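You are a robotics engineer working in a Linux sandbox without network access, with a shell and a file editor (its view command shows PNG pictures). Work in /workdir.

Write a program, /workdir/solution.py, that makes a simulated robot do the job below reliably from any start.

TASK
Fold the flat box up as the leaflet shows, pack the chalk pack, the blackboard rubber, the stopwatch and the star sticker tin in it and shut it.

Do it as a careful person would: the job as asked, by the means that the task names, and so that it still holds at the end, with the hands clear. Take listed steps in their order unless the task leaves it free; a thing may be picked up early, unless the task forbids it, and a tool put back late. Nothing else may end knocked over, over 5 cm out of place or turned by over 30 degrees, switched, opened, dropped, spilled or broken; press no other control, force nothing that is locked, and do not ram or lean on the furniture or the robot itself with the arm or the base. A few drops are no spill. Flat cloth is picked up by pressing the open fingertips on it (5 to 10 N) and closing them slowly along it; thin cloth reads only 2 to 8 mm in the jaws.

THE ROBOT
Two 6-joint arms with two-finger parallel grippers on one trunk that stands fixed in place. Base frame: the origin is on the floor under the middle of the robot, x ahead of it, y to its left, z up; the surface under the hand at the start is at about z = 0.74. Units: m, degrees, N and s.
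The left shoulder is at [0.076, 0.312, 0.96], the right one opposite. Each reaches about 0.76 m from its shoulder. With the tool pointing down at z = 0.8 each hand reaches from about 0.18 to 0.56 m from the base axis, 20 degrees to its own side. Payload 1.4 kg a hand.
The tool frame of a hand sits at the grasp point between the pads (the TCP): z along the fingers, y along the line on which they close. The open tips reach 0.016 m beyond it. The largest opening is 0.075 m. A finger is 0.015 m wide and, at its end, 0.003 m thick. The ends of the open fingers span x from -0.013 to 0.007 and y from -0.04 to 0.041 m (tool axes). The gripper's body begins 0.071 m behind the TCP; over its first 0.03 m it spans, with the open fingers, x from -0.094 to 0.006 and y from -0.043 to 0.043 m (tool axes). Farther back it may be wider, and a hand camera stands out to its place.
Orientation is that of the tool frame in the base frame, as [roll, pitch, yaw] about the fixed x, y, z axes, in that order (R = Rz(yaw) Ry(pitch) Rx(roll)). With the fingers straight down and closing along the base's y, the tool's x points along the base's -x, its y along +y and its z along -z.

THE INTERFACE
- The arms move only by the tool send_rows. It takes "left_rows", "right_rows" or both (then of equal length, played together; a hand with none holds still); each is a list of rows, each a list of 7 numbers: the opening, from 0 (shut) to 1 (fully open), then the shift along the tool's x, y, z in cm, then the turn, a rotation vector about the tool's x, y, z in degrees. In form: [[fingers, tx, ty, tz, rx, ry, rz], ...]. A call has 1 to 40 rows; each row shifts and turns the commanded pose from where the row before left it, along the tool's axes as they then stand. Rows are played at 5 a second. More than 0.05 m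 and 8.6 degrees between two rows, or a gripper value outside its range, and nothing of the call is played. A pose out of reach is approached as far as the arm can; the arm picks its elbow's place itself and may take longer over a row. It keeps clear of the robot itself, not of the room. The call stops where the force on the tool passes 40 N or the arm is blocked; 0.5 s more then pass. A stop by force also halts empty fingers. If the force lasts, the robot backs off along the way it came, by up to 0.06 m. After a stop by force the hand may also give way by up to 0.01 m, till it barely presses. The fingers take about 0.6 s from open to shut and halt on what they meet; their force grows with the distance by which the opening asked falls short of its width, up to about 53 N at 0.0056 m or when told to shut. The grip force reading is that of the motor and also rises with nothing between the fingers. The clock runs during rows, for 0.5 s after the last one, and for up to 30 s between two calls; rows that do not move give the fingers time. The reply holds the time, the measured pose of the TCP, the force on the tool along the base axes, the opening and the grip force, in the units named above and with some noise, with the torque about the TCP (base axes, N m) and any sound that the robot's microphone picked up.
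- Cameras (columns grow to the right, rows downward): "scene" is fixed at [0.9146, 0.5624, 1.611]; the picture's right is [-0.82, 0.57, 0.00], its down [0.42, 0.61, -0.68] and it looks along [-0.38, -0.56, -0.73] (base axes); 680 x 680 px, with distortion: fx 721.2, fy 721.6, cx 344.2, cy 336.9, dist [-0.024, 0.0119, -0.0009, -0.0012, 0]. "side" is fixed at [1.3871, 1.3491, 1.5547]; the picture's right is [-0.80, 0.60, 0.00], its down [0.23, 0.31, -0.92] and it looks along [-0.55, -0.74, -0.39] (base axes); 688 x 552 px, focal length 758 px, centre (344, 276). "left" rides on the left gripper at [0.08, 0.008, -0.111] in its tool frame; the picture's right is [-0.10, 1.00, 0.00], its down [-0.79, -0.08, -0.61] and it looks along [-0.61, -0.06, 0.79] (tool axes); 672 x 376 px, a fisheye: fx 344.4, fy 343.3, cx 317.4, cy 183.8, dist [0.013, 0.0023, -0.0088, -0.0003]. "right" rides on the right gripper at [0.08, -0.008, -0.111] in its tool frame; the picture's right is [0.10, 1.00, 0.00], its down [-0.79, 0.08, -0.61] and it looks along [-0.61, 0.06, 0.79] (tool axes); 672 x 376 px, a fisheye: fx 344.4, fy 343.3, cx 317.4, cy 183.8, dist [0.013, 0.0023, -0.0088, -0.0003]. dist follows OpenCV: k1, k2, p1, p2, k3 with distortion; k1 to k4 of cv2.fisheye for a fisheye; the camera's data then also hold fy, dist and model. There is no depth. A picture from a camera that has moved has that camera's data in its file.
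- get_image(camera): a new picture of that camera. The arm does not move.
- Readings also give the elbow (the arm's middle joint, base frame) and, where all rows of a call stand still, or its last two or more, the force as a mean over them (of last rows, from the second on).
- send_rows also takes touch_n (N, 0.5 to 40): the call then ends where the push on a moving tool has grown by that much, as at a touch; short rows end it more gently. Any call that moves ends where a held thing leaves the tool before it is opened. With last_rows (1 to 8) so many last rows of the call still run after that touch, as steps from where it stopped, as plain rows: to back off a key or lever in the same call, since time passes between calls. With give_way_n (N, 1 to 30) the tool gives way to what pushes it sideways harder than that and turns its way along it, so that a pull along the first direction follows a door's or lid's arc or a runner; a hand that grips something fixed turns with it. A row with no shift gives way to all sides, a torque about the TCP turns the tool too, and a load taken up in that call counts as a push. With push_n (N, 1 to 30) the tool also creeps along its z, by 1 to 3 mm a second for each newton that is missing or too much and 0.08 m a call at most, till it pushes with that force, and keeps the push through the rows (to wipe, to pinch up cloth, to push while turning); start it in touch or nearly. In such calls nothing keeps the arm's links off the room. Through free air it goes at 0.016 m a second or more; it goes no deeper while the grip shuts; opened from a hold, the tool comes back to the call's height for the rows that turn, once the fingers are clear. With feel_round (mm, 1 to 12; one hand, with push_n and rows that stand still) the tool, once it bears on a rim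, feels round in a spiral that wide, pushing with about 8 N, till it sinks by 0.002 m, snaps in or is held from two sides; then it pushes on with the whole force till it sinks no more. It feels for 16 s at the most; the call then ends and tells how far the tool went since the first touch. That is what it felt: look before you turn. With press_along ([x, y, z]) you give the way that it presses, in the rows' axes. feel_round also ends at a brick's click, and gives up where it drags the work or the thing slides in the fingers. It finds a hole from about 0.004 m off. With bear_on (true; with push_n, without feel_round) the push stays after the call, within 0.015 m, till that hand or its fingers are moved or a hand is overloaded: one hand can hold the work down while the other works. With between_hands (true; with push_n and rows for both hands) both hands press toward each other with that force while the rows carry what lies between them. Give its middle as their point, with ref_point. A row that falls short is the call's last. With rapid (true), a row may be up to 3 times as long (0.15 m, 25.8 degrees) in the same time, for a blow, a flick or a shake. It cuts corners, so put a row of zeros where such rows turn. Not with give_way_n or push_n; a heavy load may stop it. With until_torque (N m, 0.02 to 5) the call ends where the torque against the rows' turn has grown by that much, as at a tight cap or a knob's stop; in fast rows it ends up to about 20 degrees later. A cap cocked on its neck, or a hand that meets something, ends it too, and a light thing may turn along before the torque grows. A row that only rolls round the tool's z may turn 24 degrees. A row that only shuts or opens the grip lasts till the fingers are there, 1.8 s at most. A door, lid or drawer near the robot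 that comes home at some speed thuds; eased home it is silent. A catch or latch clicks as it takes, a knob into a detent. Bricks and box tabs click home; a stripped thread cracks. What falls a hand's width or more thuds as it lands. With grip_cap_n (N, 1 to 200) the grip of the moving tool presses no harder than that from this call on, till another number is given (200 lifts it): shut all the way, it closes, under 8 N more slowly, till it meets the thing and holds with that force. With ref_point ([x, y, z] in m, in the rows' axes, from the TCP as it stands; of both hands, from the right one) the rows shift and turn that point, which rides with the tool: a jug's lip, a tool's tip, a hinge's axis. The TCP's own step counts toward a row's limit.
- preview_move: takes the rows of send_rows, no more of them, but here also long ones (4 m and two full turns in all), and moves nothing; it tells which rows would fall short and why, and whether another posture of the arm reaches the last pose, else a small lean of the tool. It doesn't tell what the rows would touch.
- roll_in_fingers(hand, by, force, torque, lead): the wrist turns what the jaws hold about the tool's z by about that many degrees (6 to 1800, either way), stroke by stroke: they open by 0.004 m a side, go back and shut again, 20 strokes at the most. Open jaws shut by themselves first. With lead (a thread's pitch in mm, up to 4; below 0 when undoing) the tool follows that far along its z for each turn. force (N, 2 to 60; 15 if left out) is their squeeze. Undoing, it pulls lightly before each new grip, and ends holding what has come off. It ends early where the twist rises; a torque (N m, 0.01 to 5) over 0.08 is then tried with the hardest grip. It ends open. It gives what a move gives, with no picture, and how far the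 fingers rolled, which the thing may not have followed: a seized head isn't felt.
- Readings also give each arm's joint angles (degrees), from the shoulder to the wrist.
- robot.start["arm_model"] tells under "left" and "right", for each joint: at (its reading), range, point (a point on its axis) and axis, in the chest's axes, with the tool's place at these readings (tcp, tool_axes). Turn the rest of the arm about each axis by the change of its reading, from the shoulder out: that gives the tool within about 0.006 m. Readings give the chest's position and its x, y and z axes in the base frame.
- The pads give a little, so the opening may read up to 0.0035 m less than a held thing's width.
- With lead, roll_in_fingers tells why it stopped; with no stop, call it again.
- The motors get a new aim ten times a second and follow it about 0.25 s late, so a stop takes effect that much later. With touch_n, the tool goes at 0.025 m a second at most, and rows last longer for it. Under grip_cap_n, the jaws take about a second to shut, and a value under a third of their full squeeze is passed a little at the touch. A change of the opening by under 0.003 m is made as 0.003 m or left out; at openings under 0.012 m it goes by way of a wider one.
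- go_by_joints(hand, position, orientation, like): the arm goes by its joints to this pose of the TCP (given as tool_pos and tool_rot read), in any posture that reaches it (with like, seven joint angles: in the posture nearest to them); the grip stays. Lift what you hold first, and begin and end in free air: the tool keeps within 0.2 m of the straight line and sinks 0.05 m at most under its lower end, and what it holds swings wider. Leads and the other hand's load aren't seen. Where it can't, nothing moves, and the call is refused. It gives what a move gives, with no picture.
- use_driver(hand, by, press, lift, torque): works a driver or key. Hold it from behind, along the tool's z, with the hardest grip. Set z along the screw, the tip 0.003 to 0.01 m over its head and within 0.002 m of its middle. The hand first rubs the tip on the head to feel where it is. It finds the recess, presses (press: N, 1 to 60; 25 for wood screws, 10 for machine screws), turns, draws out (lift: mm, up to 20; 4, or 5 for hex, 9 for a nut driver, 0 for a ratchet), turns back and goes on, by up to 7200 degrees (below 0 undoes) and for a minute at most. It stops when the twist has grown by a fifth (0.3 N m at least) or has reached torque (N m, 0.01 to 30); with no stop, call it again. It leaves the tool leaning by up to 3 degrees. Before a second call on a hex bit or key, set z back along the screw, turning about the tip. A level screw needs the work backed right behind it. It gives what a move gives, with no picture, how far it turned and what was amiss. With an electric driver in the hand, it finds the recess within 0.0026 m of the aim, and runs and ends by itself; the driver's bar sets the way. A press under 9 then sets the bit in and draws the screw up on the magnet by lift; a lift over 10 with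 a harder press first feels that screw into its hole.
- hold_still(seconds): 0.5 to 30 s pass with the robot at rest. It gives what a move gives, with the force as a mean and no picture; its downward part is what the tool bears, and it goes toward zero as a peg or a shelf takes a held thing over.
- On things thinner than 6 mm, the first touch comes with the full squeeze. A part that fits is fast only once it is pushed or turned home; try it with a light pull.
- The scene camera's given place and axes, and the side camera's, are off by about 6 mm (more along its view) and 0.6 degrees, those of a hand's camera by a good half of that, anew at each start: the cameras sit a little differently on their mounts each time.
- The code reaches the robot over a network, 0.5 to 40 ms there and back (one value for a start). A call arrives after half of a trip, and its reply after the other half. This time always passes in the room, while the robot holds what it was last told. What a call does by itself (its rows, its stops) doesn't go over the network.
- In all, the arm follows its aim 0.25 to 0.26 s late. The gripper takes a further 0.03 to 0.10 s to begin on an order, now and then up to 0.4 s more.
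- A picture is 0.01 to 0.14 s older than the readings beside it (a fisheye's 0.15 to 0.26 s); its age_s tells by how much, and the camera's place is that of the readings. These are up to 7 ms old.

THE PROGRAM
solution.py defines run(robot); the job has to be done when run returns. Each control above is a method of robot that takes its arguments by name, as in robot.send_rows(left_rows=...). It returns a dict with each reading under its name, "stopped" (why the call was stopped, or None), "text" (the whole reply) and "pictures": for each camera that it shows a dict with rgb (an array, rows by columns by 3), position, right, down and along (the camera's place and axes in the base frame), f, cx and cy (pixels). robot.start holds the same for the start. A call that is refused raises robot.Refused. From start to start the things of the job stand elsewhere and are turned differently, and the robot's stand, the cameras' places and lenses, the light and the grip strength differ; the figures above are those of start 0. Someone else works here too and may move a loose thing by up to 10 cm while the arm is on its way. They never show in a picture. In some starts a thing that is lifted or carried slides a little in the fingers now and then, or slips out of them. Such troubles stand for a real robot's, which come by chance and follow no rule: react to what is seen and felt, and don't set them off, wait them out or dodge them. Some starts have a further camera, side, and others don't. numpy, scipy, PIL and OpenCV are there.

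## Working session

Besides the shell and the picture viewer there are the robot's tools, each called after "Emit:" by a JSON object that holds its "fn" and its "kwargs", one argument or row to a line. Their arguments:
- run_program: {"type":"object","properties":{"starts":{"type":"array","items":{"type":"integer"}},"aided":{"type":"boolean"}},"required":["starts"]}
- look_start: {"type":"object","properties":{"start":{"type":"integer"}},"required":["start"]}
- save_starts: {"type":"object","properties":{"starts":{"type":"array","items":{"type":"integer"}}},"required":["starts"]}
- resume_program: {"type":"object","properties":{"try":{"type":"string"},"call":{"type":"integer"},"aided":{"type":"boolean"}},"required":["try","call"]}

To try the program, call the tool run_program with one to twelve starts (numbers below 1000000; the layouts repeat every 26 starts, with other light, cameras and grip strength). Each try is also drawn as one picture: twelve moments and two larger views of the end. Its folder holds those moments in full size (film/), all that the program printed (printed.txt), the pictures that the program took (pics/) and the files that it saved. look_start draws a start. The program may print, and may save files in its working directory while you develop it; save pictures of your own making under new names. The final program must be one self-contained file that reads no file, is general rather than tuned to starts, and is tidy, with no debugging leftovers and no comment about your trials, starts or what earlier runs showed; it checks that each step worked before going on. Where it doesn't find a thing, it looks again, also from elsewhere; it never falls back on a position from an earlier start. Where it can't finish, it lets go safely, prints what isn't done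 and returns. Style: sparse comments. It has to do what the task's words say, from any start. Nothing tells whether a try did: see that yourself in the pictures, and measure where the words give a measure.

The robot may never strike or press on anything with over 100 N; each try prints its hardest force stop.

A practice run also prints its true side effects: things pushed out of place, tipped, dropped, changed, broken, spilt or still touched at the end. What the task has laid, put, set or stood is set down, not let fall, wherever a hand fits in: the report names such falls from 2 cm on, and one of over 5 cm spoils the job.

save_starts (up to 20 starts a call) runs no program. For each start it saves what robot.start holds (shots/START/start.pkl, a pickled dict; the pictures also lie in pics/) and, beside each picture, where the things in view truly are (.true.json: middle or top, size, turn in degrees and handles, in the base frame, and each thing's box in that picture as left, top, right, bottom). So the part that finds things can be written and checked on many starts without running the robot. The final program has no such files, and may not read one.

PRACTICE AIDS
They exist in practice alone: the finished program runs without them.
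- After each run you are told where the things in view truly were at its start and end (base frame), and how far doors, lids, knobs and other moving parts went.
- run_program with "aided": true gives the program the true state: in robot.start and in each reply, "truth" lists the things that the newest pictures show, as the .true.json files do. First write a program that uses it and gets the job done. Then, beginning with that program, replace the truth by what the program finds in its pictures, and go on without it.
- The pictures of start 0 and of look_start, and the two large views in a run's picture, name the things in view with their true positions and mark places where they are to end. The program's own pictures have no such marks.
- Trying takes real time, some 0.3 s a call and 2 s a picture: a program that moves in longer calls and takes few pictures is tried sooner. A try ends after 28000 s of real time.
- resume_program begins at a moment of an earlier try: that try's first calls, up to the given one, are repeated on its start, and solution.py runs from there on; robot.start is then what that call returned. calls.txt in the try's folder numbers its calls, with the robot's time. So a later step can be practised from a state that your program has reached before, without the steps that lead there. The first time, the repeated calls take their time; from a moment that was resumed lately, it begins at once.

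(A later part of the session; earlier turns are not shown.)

```bash
cd /workdir; ls; wc -l *.py
```

```text
a1.py
a2.py
a3.py
cal0.py
cal14.pkl
dev.py
e1.py
e2.py
e3.py
e4.py
fit0.py
fit1.py
fit14.pkl
kin0.py
lib0.py
lib1.py
mock.py
pics
runs
sheet.py
shots
solution.py
start0
tl.py
v
   20 a1.py
   28 a2.py
   14 a3.py
   31 cal0.py
  109 dev.py
   33 e1.py
   27 e2.py
   21 e3.py
   30 e4.py
   92 fit0.py
   34 fit1.py
   30 kin0.py
   79 lib0.py
   96 lib1.py
   30 mock.py
   17 sheet.py
  226 solution.py
   23 tl.py
  940 total
```

```bash
cd /workdir; cat lib0.py kin0.py lib1.py
```

```text
import time, pickle
import numpy as np, cv2
from scipy.spatial.transform import Rotation as Rot
Z=np.array([0,0,1.])
def rpy(a): return Rot.from_euler('xyz',a,degrees=True).as_matrix()
def torpy(R): return Rot.from_matrix(R).as_euler('xyz',degrees=True)
def rv(v): return Rot.from_rotvec(v).as_matrix()
def logr(R): return Rot.from_matrix(R).as_rotvec()
def unit(v): v=np.asarray(v,float); return v/np.linalg.norm(v)
def frame(z,x):
    z=unit(z); x=unit(np.asarray(x,float)-z*np.dot(x,z)); return np.column_stack([x,np.cross(z,x),z])
class Arm:
    def __init__(s,bot,name):
        s.bot=bot;s.name=name;s.sync();s.grip=min(1,bot.last[name+'_grip_width']/0.075)
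    def sync(s): s.p,s.R=s.pos,s.rot
    @property
    def pos(s): return np.array(s.bot.last[s.name+'_tool_pos'])
    @property
    def rot(s): return rpy(s.bot.last[s.name+'_tool_rot'])
    @property
    def q(s): return np.array(s.bot.last[s.name+'_joint angles'])
    @property
    def force(s): return np.array(s.bot.last.get(s.name+'_mean force',s.bot.last[s.name+'_ft_force']))
    @property
    def width(s): return s.bot.last[s.name+'_grip_width']
    def line(s,p=None,R=None,g=None,step=0.02,turn=7,n=1,start=None):
        p0,R0,g0=start or (s.p,s.R,s.grip)
        p=p0 if p is None else np.asarray(p,float);R=R0 if R is None else R;g=g0 if g is None else g
        w=logr(R0.T@R)
        n=max(n,int(np.ceil(np.linalg.norm(p-p0)/step)),int(np.ceil(np.degrees(np.linalg.norm(w))/turn)))
        return [(p0+(p-p0)*k/n,R0@rv(w*k/n),g0+(g-g0)*k/n) for k in range(1,n+1)]
    def rows(s,path):
        out=[]
        for p,R,g in path:
            out.append([float(np.clip(g,0,1)),*(100*s.R.T@(p-s.p)).tolist(),*np.degrees(logr(s.R.T@R)).tolist()])
            s.p,s.R,s.grip=np.array(p),R,g
        return out
    def play(s,path,**kw): return s.bot.play({s.name:path},**kw)
    def to(s,p=None,R=None,g=None,step=0.02,turn=7,n=1,**kw): return s.play(s.line(p,R,g,step,turn,n),**kw)
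    def jump(s,p,R,**kw):
        r=s.bot.call('go_by_joints',hand=s.name,position=list(map(float,p)),orientation=list(map(float,torpy(R))),**kw)
        s.p,s.R=np.array(p,float),R
        return r
class Bot:
    def __init__(s,robot):
        s.robot=robot;s.last=robot.start;s.n=0;s.log=[]
        s.L=Arm(s,'left');s.R=Arm(s,'right');s.arms={'left':s.L,'right':s.R}
    def call(s,f,**kw):
        r=getattr(s.robot,f)(**kw);s.n+=1
        if 'time_s' in r and 'left_tool_pos' in r: s.last=r
        if r.get('stopped'): print('  stopped',s.n,r['stopped'])
        return r
    def pic(s,cam):
        r=s.call('get_image',camera=cam);s.truth={t['name']:t for t in r.get('truth',[])}
        p=r['pictures'][cam]
        s.log.append(dict(n=s.n,cam=cam,pic=p,truth=s.truth,read={k:v for k,v in s.last.items() if k not in('pictures','truth','text')}))
        return p
    def play(s,paths,**kw):
        n=max(len(p) for p in paths.values())
        paths={k:p+[p[-1]]*(n-len(p)) for k,p in paths.items()}
        for i in range(0,n,40):
            r=s.call('send_rows',**{k+'_rows':s.arms[k].rows(p[i:i+40]) for k,p in paths.items()},**kw)
            if r['stopped']:
                for k in paths: s.arms[k].sync()
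                break
        return r
    def show(s,tag=''):
        for a in (s.L,s.R):
            print(tag,s.n,a.name[0],'p',a.pos,'err',np.round(1000*(a.pos-a.p),1),np.round(np.degrees(logr(a.rot@a.R.T)),1),'F',a.force,'w',a.width)
    def dump(s): pickle.dump(s.log,open('log.pkl','wb'))
def hand(az,tilt=0,roll=0):
    """tool z leans by tilt toward azimuth az; with roll 0 the camera side (tool +x) is below/behind"""
    a,t=np.radians(az),np.radians(tilt);d=np.array([np.cos(a),np.sin(a),0])
    return frame(d*np.sin(t)-Z*np.cos(t),-d*np.cos(t)-Z*np.sin(t))@rv(Z*np.radians(roll))
def boxframe(truth):
    t=truth['flat box'];a=np.radians(t['yaw']);o=np.array(t['centre']);o[2]=0.74
    if 'flat box back wall' in truth and 'flat box front wall' in truth:
        d=np.array(truth['flat box back wall']['pivot'])-truth['flat box front wall']['pivot'];a=np.arctan2(d[1],d[0])-np.pi/2
    return o,rv(Z*a)
JOINTS=[0,1,3,4,5,6]
def skew(a): return np.array([[0,-a[2],a[1]],[a[2],0,-a[0]],[-a[1],a[0],0]])
class Kin:
    def __init__(s,start,name):
        m=start['arm_model'][name];c=np.array(start['chest position'])
        s.q0=np.radians(m['at'])[JOINTS];s.lim=np.radians(m['range'])[JOINTS]
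        s.pt=np.array(m['point'])[JOINTS]+c;s.ax=np.array([unit(m['axis'][j]) for j in JOINTS])
        s.tcp=np.array(m['tcp'])+c;s.R0=frame(m['tool_axes'][2],m['tool_axes'][0])
        s.K=[skew(a) for a in s.ax];s.K2=[k@k for k in s.K]
    def chain(s,q):
        R=np.eye(3);t=np.zeros(3);P=np.zeros((6,3));A=np.zeros((6,3))
        for j in range(6):
            P[j]=R@s.pt[j]+t;A[j]=R@s.ax[j];d=q[j]-s.q0[j]
            Rj=np.eye(3)+np.sin(d)*s.K[j]+(1-np.cos(d))*s.K2[j]
            t=t+R@(s.pt[j]-Rj@s.pt[j]);R=R@Rj
        return R@s.tcp+t,R@s.R0,P,A
    def jac(s,q):
        p,R,P,A=s.chain(q);return np.vstack([np.cross(A,p-P).T,A.T])
    def ik(s,p,R,q=None):
        if q is None:
            d=p-R@[0.044,0,0.17]-s.pt[0];q=np.radians([0,25,90,50,90,0]);q[0]=np.arctan2(d[1],d[0])*s.ax[0][2]
            _,Rq,_,A=s.chain(q);w=logr(R@Rq.T);q[5]=np.clip(w@A[5],-1.8,1.8)
        q=np.array(q,float)
        for _ in range(40):
            pc,Rc,P,A=s.chain(q);e=np.r_[p-pc,0.2*logr(R@Rc.T)]
            if e@e<1e-8: break
            J=np.vstack([np.cross(A,pc-P).T,0.2*A.T]);dq=np.linalg.solve(J.T@J+1e-4*np.eye(6),J.T@e)
            q+=dq*min(1,0.4/np.abs(dq).max())
        margin=np.degrees(np.minimum(q-s.lim[:,0],s.lim[:,1]-q).min())
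        return q,(margin if e@e<1e-6 else -99)
I=lambda v:'('+','.join('%d'%round(x) for x in v)+')'
def grav(k,q):
    p,R,P,A=k.chain(q)
    pts=[(1,(P[1]+P[2])/2,1.3),(2,(P[2]+P[3])/2,1.0),(3,(P[3]+P[4])/2,.45),(4,(P[4]+P[5])/2,.4),(5,p+R@[-.04,0,-.09],.8)]
    return np.array([sum(np.cross(c-P[j],-9.81*m*Z)@A[j] for l,c,m in pts if l>=j) for j in range(6)])
DEAD=np.radians([.2,.7,.5,.3,.35,.35])
KP=np.array([80,80,80,20,12,12.])
class Hand:
    def __init__(s,bot,name,start,x):
        s.bot=bot;s.name=name;s.k=Kin(start,name);s.x=x;s.sync();s.grip=min(1,s.width/.075)
    def off(s,q): return s.x[:6]+s.x[12:18]*grav(s.k,q)
    def qread(s):
        r=s.bot.last;return s.k.ik(np.array(r[s.name+'_tool_pos']),rpy(r[s.name+'_tool_rot']),np.radians(r[s.name+'_joint angles'])[JOINTS])[0]
    def true(s):
        q=s.qread();return s.k.chain(q+s.off(q))[:2]
    def sync(s):
        s.q=s.qread();s.cp,s.cR=s.k.chain(s.q)[:2];s.p,s.R=s.true();s.lag=np.zeros(6);s.F=np.zeros(3);s.at=np.zeros(3)
    @property
    def force(s): return np.array(s.bot.last.get(s.name+'_mean force',s.bot.last[s.name+'_ft_force']))
    @property
    def width(s): return s.bot.last[s.name+'_grip_width']
    def line(s,p=None,R=None,g=None,step=0.02,turn=6,n=1,start=None):
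        p0,R0,g0=start or (s.p,s.R,s.grip)
        p=p0 if p is None else np.asarray(p,float);R=R0 if R is None else R;g=g0 if g is None else g
        w=logr(R0.T@R)
        n=max(n,int(np.ceil(np.linalg.norm(p-p0)/step)),int(np.ceil(np.degrees(np.linalg.norm(w))/turn)))
        return [(p0+(p-p0)*k/n,R0@rv(w*k/n),g0+(g-g0)*k/n) for k in range(1,n+1)]
    def rows(s,path):
        out=[]
        for p,R,g,*F in path:
            if F: s.F,s.at=F
            q,m=s.k.ik(p,R,s.q+s.off(s.q));q=q-s.off(q)
            if m<0: print('  OUT OF REACH',s.name,np.round(p,3),m,np.degrees(q).round())
            s.lag=np.clip(s.lag+(q-s.q)/np.radians(.25),-1,1);s.q=q
            J=s.k.jac(q);s.qc=q+s.lag*DEAD+J.T@np.r_[s.F,np.cross(R@s.at,s.F)]/KP
            cp,cR=s.k.chain(s.qc)[:2]
            out.append((cp,cR,float(np.clip(g,0,1))))
            s.p,s.R,s.grip=np.array(p),R,g
        return out
    def play(s,path,**kw): return s.bot.play({s.name:path},**kw)
    def to(s,p=None,R=None,g=None,step=0.02,turn=6,n=1,**kw): return s.play(s.line(p,R,g,step,turn,n),**kw)
    def jump(s,p,R):
        q,m=s.k.ik(np.array(p),R);q=q-s.off(q);cp,cR=s.k.chain(q)[:2]
        if m<0: print('  OUT OF REACH',s.name,np.round(p,3),m,np.degrees(q).round())
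        r=s.bot.call('go_by_joints',hand=s.name,position=cp.tolist(),orientation=torpy(cR).tolist())
        s.p,s.R,s.cp,s.cR,s.q,s.lag=np.array(p),R,cp,cR,q,np.zeros(6)
        return r
SHORT={'left side':'Ls','right side':'Rs','front wall':'F','wall top':'T','inner wall':'I','back wall':'B','lid':'lid','lid flap':'tuck','left lid wing':'Lw','right lid wing':'Rw','left front ear':'LF','right front ear':'RF','left back ear':'LB','right back ear':'RB'}
class Bot2(Bot):
    def play(s,paths,**kw):
        n=max(len(p) for p in paths.values())
        hs=[s.arms[k] for k in paths];aims=[h.rows(p+[p[-1]]*(n-len(p))) for h,p in zip(hs,paths.values())]
        rows=[[] for h in hs]
        for step in zip(*aims):
            m=max(max(np.linalg.norm(p-h.cp)/.048,np.degrees(np.linalg.norm(logr(h.cR.T@R)))/8.3,1) for h,(p,R,g) in zip(hs,step));m=int(np.ceil(m))
            for h,(p,R,g),out in zip(hs,step,rows):
                d=(p-h.cp)/m;w=logr(h.cR.T@R)/m
                for _ in range(m):
                    out.append([g,*(100*h.cR.T@d).tolist(),*np.degrees(w).tolist()]);h.cp=h.cp+d;h.cR=h.cR@rv(w)
        for i in range(0,len(rows[0]),40):
            arg={h.name+'_rows':x[i:i+40] for h,x in zip(hs,rows)}
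            if len(arg[hs[0].name+'_rows'])>0:
                t=s.call('preview_move',**arg)['text']
                if 'short' in t: print('  SHORT',t[t.index('('):][:110],t[:40])
            r=s.call('send_rows',**arg,**kw)
            if r['stopped']:
                for h in hs: h.sync()
                break
        return r
    def __init__(s,robot,n):
        s.robot=robot;s.last=robot.start;s.n=0;s.log=[];s.jl=[]
        if 'left_tool_pos' not in s.last: s.last=robot.hold_still(seconds=.5)
        st=pickle.load(open(f'/workdir/shots/{n}/start.pkl','rb'));cal=pickle.load(open(f'/workdir/cal{n}.pkl','rb'))
        s.L=Hand(s,'left',st,cal['left']);s.R=Hand(s,'right',st,cal['right']);s.arms={'left':s.L,'right':s.R}
        s.locate()
    def locate(s):
        t={x['name']:x for x in s.last['truth']}
        if 'flat box' in t:
            s.o,s.B=boxframe(t);s.az=np.degrees(np.arctan2(s.B[1,0],s.B[0,0]))
    def W(s,*v): return s.o+s.B@np.array(v,float)/1000
    def inbox(s,p): return np.round(1000*s.B.T@(p-s.o),1)
    def state(s,tag='',tips={}):
        t={x['name']:x for x in s.last['truth']};out=f'{tag} #{s.n}'
        if 'flat box' in t: out+=f" box{I(s.inbox(np.array(t['flat box']['centre'])))} {t['flat box']['yaw']-s.az:.0f} t{t['flat box']['tilt']}"
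        out+=' '+' '.join(f"{v}={t['flat box '+k]['now']:.0f}" for k,v in SHORT.items() if 'flat box '+k in t and abs(t['flat box '+k]['now'])>.6)
        for h,tp in tips.items():
            p,R=h.true();z=s.B.T@R[:,2];out+=f" |{h.name[0]} {I(s.inbox(p+R@tp))} e{I(1000*s.B.T@(p+R@tp-h.p-h.R@tp))} a{np.degrees(np.arctan2(z[0],-z[2])):.0f} F{I(s.B.T@h.force)} w{1000*h.width:.0f}"
        print(out)
    def dump(s): pickle.dump(s.log,open('log.pkl','wb'));pickle.dump(s.jl,open('jl.pkl','wb'))

TIP=np.array([0,0,.0145])
def ori(b,a,t=0,flip=0): return rv(-b.B[:,1]*np.radians(a))@hand(b.az+90,t,180*flip)
def pose(b,p,Rm,w=0,F=(0,0,0),side=0,g=None):
    t=TIP+np.array([0,1,0])*np.sign(Rm[:,1]@b.B[:,0])*side*w/2000
    return (b.W(*p)-Rm@t,Rm,(w if g is None else g)/75,b.B@np.array(F,float),t)
def ang(b,k): return {x['name']:x for x in b.last['truth']}.get('flat box '+k,{'now':np.nan})['now']
```

```bash
cd /workdir; cat runs/020_start14/solution.py | tail -50; echo ------; cat e3.py; echo -----; cat fit0.py tl.py sheet.py mock.py
```

```text
TIP=np.array([0,0,.0145])
def ori(b,a,t=0,flip=0): return rv(-b.B[:,1]*np.radians(a))@hand(b.az+90,t,180*flip)
def pose(b,p,Rm,w=0,F=(0,0,0),side=0,g=None):
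    t=TIP+np.array([0,1,0])*np.sign(Rm[:,1]@b.B[:,0])*side*w/2000
    return (b.W(*p)-Rm@t,Rm,(w if g is None else g)/75,b.B@np.array(F,float),t)
def ang(b,k): return {x['name']:x for x in b.last['truth']}.get('flat box '+k,{'now':np.nan})['now']
from functools import partial
def run(robot):
    np.set_printoptions(suppress=True)
    b=Bot2(robot,14);L,R=b.L,b.R;P=partial(pose,b);O=partial(ori,b)
    try:
        L.jump([.3,.3,.93],hand(0))
        R.jump(*P((0,40,60),O(0),75)[:2])
        N=8
        R.play([P((0,40,z),O(0),75) for z in (40,20,12,7,4,3)]+[P((0,40,3),O(0),75,(0,0,-N))]*2);b.state('press %d'%N,{R:TIP})
        for k0 in (0,10):
            R.play([P((k*2,40+k*2.5,3),O(0),75,(2,2,-N)) for k in range(k0+1,k0+11)]);b.state('drag',{R:TIP})
        R.play([P((40,90,z),O(0),75) for z in (3,10,30,60)]);b.state('up');b.locate()
        YY=30;RL=O(0,25)
        R.jump(*P((165,YY,70),O(0),75,side=1)[:2])
        L.jump(*P((-120,0,60),RL)[:2])
        b.play({'left':[P((-120,0,z),RL) for z in (50,40,30,20,12,7,4,3)]+[P((-120,0,3),RL,F=(0,0,-N)) for N in (8,16,22)],
                'right':[P((158,YY,z),O(0),75,side=1) for z in (60,50,40,30,20,12,7,4,2,0)]+[P((158,YY,0),O(0),75,(0,0,-3),1)]})
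        tr=P((0,0,0),O(0),75,side=1)[4]
        st=lambda tag:b.state(tag,{R:tr})
        R.play([P((x,YY,0),O(-2),75,(-S,0,-4),1) for x,S in ((156,2),(154,4),(152,7),(151,9))]);st('push')
        def arc(th,a,S,d=0,v0=-1.5,w=75,g=None,side=1):
            t=np.radians(th);u=np.array([np.cos(t),0,np.sin(t)]);v=np.array([-np.sin(t),0,np.cos(t)])
            return P(np.array([-101.5,YY,1.4])+(252.3-d)*u+v0*v,O(a),w,-S*u+1.5*v*(S>0),side,g)
        R.play([arc(th,min(th*.7,20),9) for th in (2,6,12,19,26,33,38)]);st('lift')
        R.play([arc(th,min(th*.7,20),S) for th,S in ((33,9),(27,9),(21,8),(16,6),(13,3))]+[arc(12,3,0,-8),arc(10,-3,0,-20)]);st('free')
        R.play([P((175,YY,z),O(a),75,side=1) for z,a in ((40,-9),(32,-15),(24,-21),(14,-25),(6,-25),(2,-25))]+[P((x,YY,2),O(-25),75,side=1) for x in (165,155,145,135)]);st('hook')
        for t0 in (0,20,40):
            R.play([arc(th,-25,0,18+th*.2,-1.5-18*np.cos(np.radians(25+th))) for th in np.arange(t0+4,t0+21,4)]);st('lift2')
        R.play([arc(60,-30,0,33,0,w,w*(w>3)) for w in (65,52,39,26,13,3,3)]);tr=TIP;st('grip')
        b.pic('right');b.pic('scene')
        L.play([P((-120,0,3),RL,F=(0,0,-N)) for N in (14,7,0)]+[P((-120-z*.6,0,z),RL) for z in (10,25,45,70,100,130)]);st('Lfree')
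        def fold(th,al,N,g=0):
            t=np.radians(th);a=np.radians(al)
            return P(np.array([-101.5+203*np.cos(t)+16*np.cos(a),YY,1.4+203*np.sin(t)+16*np.sin(a)]),O(al-90),0,(0,0,-N),0,g)
        R.play([fold(t,60+(60-t)/6,0) for t in range(55,-1,-5)]+[fold(0,70,8)]);st('down')
        al=70
        if ang(b,'right side')<30: return
        for top in (80,100,110,120,130):
            R.play([fold(0,a,8) for a in np.arange(al+5,top+1,5)]);st('fold %d'%top);al=top-25
            R.play([fold(0,a,8) for a in np.arange(top-5,al-1,-5)]+[fold(0,al,0,g) for g in (0,0,15,30,30)]);st('rest')
            R.play([fold(0,al,0,g) for g in (20,10,0,0,0)]+[fold(0,al,8)])
        b.pic('right');b.pic('scene')
    finally: b.dump()
------
from functools import partial
def run(robot):
    np.set_printoptions(suppress=True)
    b=Bot2(robot,14);L,R=b.L,b.R;P=partial(pose,b);O=partial(ori,b)
    try:
        R.to(g=1,n=4);R.to(R.p+.1*Z,O(0));b.state('free');b.call('hold_still',seconds=8);b.state('later');b.locate()
        def push(sx,al,h,F=0,a=0):
            t=np.radians(al);r=49.3 if al<90 else 49.3-h;u=np.array([sx*np.cos(t),0,np.sin(t)]);v=np.array([-sx*np.sin(t),0,np.cos(t)])
            p=np.array([sx*101.5,20,1.4])+r*u-v*4.5-Z*h*(al<90)
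            return P(p,O(a),0,F*v)
        RL=O(-15,25)
        L.jump(*P((-45,-40,90),RL)[:2]);R.jump(*P((150,20,90),O(-10))[:2])
        b.play({'left':[P((-45,-40,z),RL) for z in (70,50,30,20,12,7,4,3)]+[P((-45,-40,3),RL,F=(0,0,-N)) for N in (8,16,24)],'right':[P((150,20,z),O(-10)) for z in (70,50,35)]})
        st=lambda tag:b.state(tag+' T%.2f'%(np.array(b.last['right_torque'])@b.B[:,1]),{R:TIP})
        for top,hold in ((120,0),(120,12),(140,0),(150,0),(160,0),(170,0),(180,0)):
            a0=ang(b,'right side')
            R.play([P((150,20,35),O(-10))]+[push(1,a,14,min(8,(a-a0)/6),-10) for a in np.linspace(a0,top,int((top-a0)/7))]);st('top %d'%top)
            if hold: b.call('hold_still',seconds=hold);st('held')
            R.play([push(1,a,14,max(0,min(8,(a-top/2)/6)),-10) for a in np.arange(top-10,top/2-5,-10)]+[P((150,20,35),O(-10))]);b.state('rest')
        b.pic('scene')
    finally: b.dump()
-----
from tl import *
from dev import *
from scipy import ndimage as ni
from scipy.optimize import least_squares
def mir(L): return L+[((-a[0],a[1]),(-b[0],b[1]),w) for a,b,w in L]
LINES=mir([((101.5,-78),(101.5,78),2.2),((108,83.2),(147,83.2),2.2),((108,-83.2),(147,-83.2),2.2),((97.5,145),(97.5,285),2.2),
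  ((103.7,90),(103.7,132),1.2),((103.7,-90),(103.7,-132),1.2),((42,-79.5),(72,-79.5),1.8),
  ((0,86.5),(95,86.5),2.2),((0,136.1),(92,136.1),2.2),((0,298.5),(88,298.5),2.2),((0,-86.5),(32,-86.5),2.2),((80,-86.5),(97,-86.5),2.2),((0,-139),(92,-139),4.0)])
def samples(lines,step=10):
    P=[];T=[];W=[];I=[]
    for i,(a,b,w) in enumerate(lines):
        a=np.array(a,float);b=np.array(b,float);n=max(1,int(round(np.linalg.norm(b-a)/step)))
        for k in range(n): P.append(a+(b-a)*(k+.5)/n);T.append(unit(b-a));W.append(w);I.append(i)
    P=np.c_[P,np.full(len(P),2.8)]/1000;T=np.c_[T,np.zeros(len(P))]
    return P,T,np.cross(T,Z),np.array(W),np.array(I)
def moved(c,d,about=None):
    R=rv(d[3:]);c=dict(c);p=np.asarray(c['position']);a=p if about is None else about
    c['position']=a+R@(p-a)+d[:3]
    for k in('right','down','along'): c[k]=R@np.asarray(c[k])
    return c
def prep(c):
    rgb=c['rgb'].astype(np.float32);g=rgb.mean(2);s=cv2.GaussianBlur(rgb,(0,0),1.5)
    warm=(s[...,0]>1.12*s[...,2])&(s.mean(2)>45)
    bad=cv2.morphologyEx((~warm).astype(np.uint8),cv2.MORPH_OPEN,np.ones((11,11),np.uint8))
    bad=cv2.dilate(bad,np.ones((9,9),np.uint8))
    L=np.log(np.maximum(g,0.0)+8);L[bad>0]=np.nan
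    return L
def look(L,uv):
    return ni.map_coordinates(L,[uv[...,1],uv[...,0]],order=1,cval=np.nan)
def coarse(c,L,o,B,rng=40):
    X,Y=np.meshgrid(np.arange(-200,200),np.arange(-220,360))
    P=o+(X[...,None]*B[:,0]+Y[...,None]*B[:,1]+2.8*Z)/1000
    im=look(L,project(c,P)).astype(np.float32);ok=np.isfinite(im);im[~ok]=0
    w=lambda a,sx,sy: cv2.GaussianBlur(a,(0,0),sigmaX=sx,sigmaY=sy)
    okf=ok.astype(np.float32);m=lambda sx,sy:w(im,sx,sy)/(w(okf,sx,sy)+1e-6)
    Rx=np.clip(m(7,5)-m(2.5,5),-.02,.04)*ok;Ry=np.clip(m(5,7)-m(5,2.5),-.02,.04)*ok
    S,T,N,W,_=samples(LINES,4);vert=np.abs(T[:,1])>.5;best=(-1,)
    for sc in (0.94,0.97,1,1.03,1.06):
      for a in np.radians(np.arange(-8,8.1,1.)):
        Q=(S[:,:2]*1000*sc)@rv(Z*a)[:2,:2].T
        acc=np.zeros((2*rng+1,2*rng+1),np.float32);RX=np.pad(Rx,100);RY=np.pad(Ry,100)
        for (x,y),v in zip(np.round(Q).astype(int)+[300,320],vert): acc+=(RX if v else RY)[y-rng:y+rng+1,x-rng:x+rng+1]
        j=np.unravel_index(acc.argmax(),acc.shape)
        if acc[j]>best[0]: best=(acc[j],a,sc,j[1]-rng,j[0]-rng)
    _,a,sc,dx,dy=best
    Q=(S*[sc,sc,1])@rv(Z*a).T+np.array([dx,dy,0])/1000
    uv=project(c,o+Q@B.T);ok=np.isfinite(look(L,uv))
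    r=least_squares(lambda d:np.r_[(project(moved(c,d),o+S[ok]@B.T)-uv[ok]).ravel()*.1,d[:3]/.01,d[3:]/.06],np.zeros(6),x_scale=.01)
    return moved(c,r.x)
def measure(c,L,o,B,rng):
    S,T,N,W,I=samples(LINES)
    ds=np.arange(-rng-12,rng+12.1,.5)/1000;ts=np.linspace(-4,4,9)/1000
    P=S[:,None,None]+N[:,None,None]*ds[None,:,None,None]+T[:,None,None]*ts[None,None,:,None]
    prof=look(L,project(c,o+P@B.T)).mean(2);out=[]
    for i in range(len(S)):
        x=np.arange(-24,25)*.5;w=W[i];k=np.exp(-x*x/(2*w*w));k2=np.exp(-x*x/(2*(2*w)**2));k=k2/k2.sum()-k/k.sum()
        r=np.convolve(prof[i],k,'valid')
        if np.isfinite(r).mean()<.7: continue
        r=np.nan_to_num(r);j=r.argmax()
        if 0<j<len(r)-1 and r[j]>0.006:
            d=(j+.5*(r[j-1]-r[j+1])/(r[j-1]-2*r[j]+r[j+1]))*.5-rng
            out.append((i,d,r[j]))
    i,d,s=np.array(out).T;i=i.astype(int)
    Pw=o+S[i]@B.T;uv=project(c,Pw+(N[i]*d[:,None]/1000)@B.T)
    t=project(c,Pw+T[i]@B.T*.001)-project(c,Pw);n=np.c_[-t[:,1],t[:,0]];n/=np.linalg.norm(n,axis=1)[:,None]
    g=((project(c,Pw+N[i]@B.T*.001)-project(c,Pw))*n).sum(1)
    return dict(S=S[i],uv=uv,n=n,g=g,I=I[i],d=d,w=1/np.hypot(.3*np.abs(g),.4))
def fitpic(c0,o,B):
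    L=prep(c0);c=coarse(c0,L,o,B)
    for rng in (10,6,4,3):
        m=measure(c,L,o,B,rng)
        f=lambda d:np.r_[((project(moved(c,d),o+m['S']@B.T)-m['uv'])*m['n']).sum(1)*m['w'],d[:3]/.01,d[3:]/.05]
        r=least_squares(f,np.zeros(6),x_scale=.01,loss='cauchy',f_scale=rng/2)
        c=moved(c,r.x)
    return c,measure(c,L,o,B,3)
def camR(c): return np.column_stack([c['right'],c['down'],c['along']])
if __name__=='__main__':
    log=pickle.load(open('runs/006_start14/log.pkl','rb'));res=[]
    for k,e in enumerate(log):
        if k<10: continue
        o,B=boxframe(truth(14))
        c,m=fitpic(e['pic'],o,B);c0=e['pic']
        dR=camR(c)@camR(c0).T
        s=''
        if e['cam']!='scene':
            p=np.array(e['read'][e['cam']+'_tool_pos']);tcp=c['position']+dR@(p-c0['position'])
            s=str(np.round(1000*(tcp-p),1))
        print(k,e['cam'],len(m['d']),'%.2f'%np.median(np.abs(m['d'])),np.round(1000*(c['position']-c0['position']),1),np.round(np.degrees(logr(dR)),1),s,e['truth'].get('flat box',{}).get('centre'))
        res.append((e,c,m))
    pickle.dump(res,open('fit14.pkl','wb'))
    for i,l in enumerate(LINES):
        d=np.concatenate([m['d'][m['I']==i] for _,_,m in res]);print(i,l,len(d),'%.2f'%np.median(d))
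import pickle,numpy as np,cv2,json
from PIL import Image
def load(i): return pickle.load(open(f'/workdir/shots/{i}/start.pkl','rb'))
def truth(i,cam='scene'): return {t['name']:t for t in json.load(open(f'/workdir/shots/{i}/pics/000_{cam}.true.json'))['things']}
def project(c,P):
    P=np.asarray(P,float); d=P-np.asarray(c['position'])
    x=d@np.asarray(c['right']);y=d@np.asarray(c['down']);z=d@np.asarray(c['along'])
    m=c.get('model')
    if m=='fisheye':
        r=np.hypot(x,y)+1e-12; th=np.arctan2(r,z); k=c['dist']
        td=th*(1+k[0]*th**2+k[1]*th**4+k[2]*th**6+k[3]*th**8)
        u=x/r*td;v=y/r*td
    else:
        u=x/z;v=y/z
        if m=='radial':
            k1,k2,p1,p2,k3=c['dist'];r2=u*u+v*v;g=1+k1*r2+k2*r2**2+k3*r2**3
            u,v=u*g+2*p1*u*v+p2*(r2+2*u*u),v*g+p1*(r2+2*v*v)+2*p2*u*v
    return np.stack([c['cx']+c['f']*u,c['cy']+c.get('fy',c['f'])*v],-1)
def ortho(c,org,ex,ey,xs,ys,res):
    X,Y=np.meshgrid(np.arange(xs[0],xs[1],res),np.arange(ys[1],ys[0],-res))
    P=np.asarray(org)+X[...,None]*np.asarray(ex)+Y[...,None]*np.asarray(ey)
    uv=project(c,P).astype(np.float32)
    return cv2.remap(c['rgb'],uv[...,0],uv[...,1],cv2.INTER_CUBIC)
import sys,pickle,glob,numpy as np,cv2
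from PIL import Image
from tl import project
run=sorted(glob.glob('runs/*'))[-1] if len(sys.argv)<2 or sys.argv[1]=='-' else sorted(glob.glob('runs/'+sys.argv[1]+'*'))[-1]
log=pickle.load(open(run+'/log.pkl','rb'))
sel=[log[int(a)] for a in sys.argv[2:]] or log[-9:]
ims=[]
for e in sel:
    c=e['pic'];im=c['rgb']
    if e['cam'] in('scene','side'):
        t=e['truth'].get('flat box');p=np.array(t['centre'] if t else e.get('centre',[.36,-.14,.74]))+[0,0,.04];u=project(c,p);s=c['f']/np.linalg.norm(p-c['position'])*.19
        M=np.array([[188/s,0,336-u[0]*188/s],[0,188/s,188-u[1]*188/s]]);im=cv2.warpAffine(im,M,(672,376),flags=cv2.INTER_CUBIC)
    im=(255*np.clip(im/np.percentile(im,99),0,1)**.8).astype(np.uint8)
    cv2.putText(im,f"{log.index(e) if 0 else ''}#{e['n']} {e['cam']} {e.get('tag','')}",(5,20),0,.6,(255,255,0),2);ims.append(cv2.resize(im,(560,313),interpolation=cv2.INTER_AREA))
w=3 if len(ims)>4 else 2
while len(ims)%w: ims.append(ims[0]*0)
Image.fromarray(np.vstack([np.hstack(ims[j:j+w]) for j in range(0,len(ims),w)])).save('v/a.png');print(run,[(i,e['n'],e['cam'][:2]) for i,e in enumerate(log)] if len(log)<30 else len(log))
import sys,runpy,pickle,numpy as np,os
from tl import load,truth
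from dev import *
class Mock:
    class Refused(Exception): pass
    def __init__(s,n):
        s.start=load(n);t={}
        for c in('side','left','right','scene'): t.update(truth(n,c))
        s.start['truth']=list(t.values());s.k={h:Kin(s.start,h) for h in('left','right')};s.st={}
        for h in s.k: s.st[h]=[np.array(s.start[h+'_tool_pos']),rpy(s.start[h+'_tool_rot']),np.radians(s.start[h+'_joint angles'])[JOINTS],1]
        s.t=0
    def reply(s):
        r=dict(s.start);r['time_s']=s.t
        for h,(p,R,q,g) in s.st.items():
            r[h+'_tool_pos']=p.tolist();r[h+'_tool_rot']=torpy(R).tolist();r[h+'_joint angles']=np.insert(np.degrees(q),2,0).tolist();r[h+'_grip_width']=g*.075
        return r
    def send_rows(s,**kw):
        for h in s.k:
            for row in kw.get(h+'_rows',[]):
                p,R,q,g=s.st[h];row=np.array(row);s.t+=.2
                assert np.linalg.norm(row[1:4])<=5 and np.linalg.norm(row[4:])<=8.6,row
                p=p+R@row[1:4]/100;R=R@rv(np.radians(row[4:]));s.st[h]=[p,R,s.k[h].ik(p,R,q)[0],row[0]]
        return s.reply()
    def go_by_joints(s,hand,position,orientation,**kw):
        p=np.array(position);R=rpy(orientation);s.st[hand][:3]=p,R,s.k[hand].ik(p,R)[0];return s.reply()
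    def hold_still(s,**kw): return s.reply()
    def preview_move(s,**kw): return dict(text='',stopped=None)
    def get_image(s,camera): return dict(pictures=s.start['pictures'],truth=s.start['truth'])
if __name__=='__main__':
    m=Mock(int(sys.argv[1]));f=runpy.run_path('solution.py')['run'];os.makedirs('/tmp/mock',exist_ok=True);os.chdir('/tmp/mock');f(m);print('MOCK END',m.t)
```

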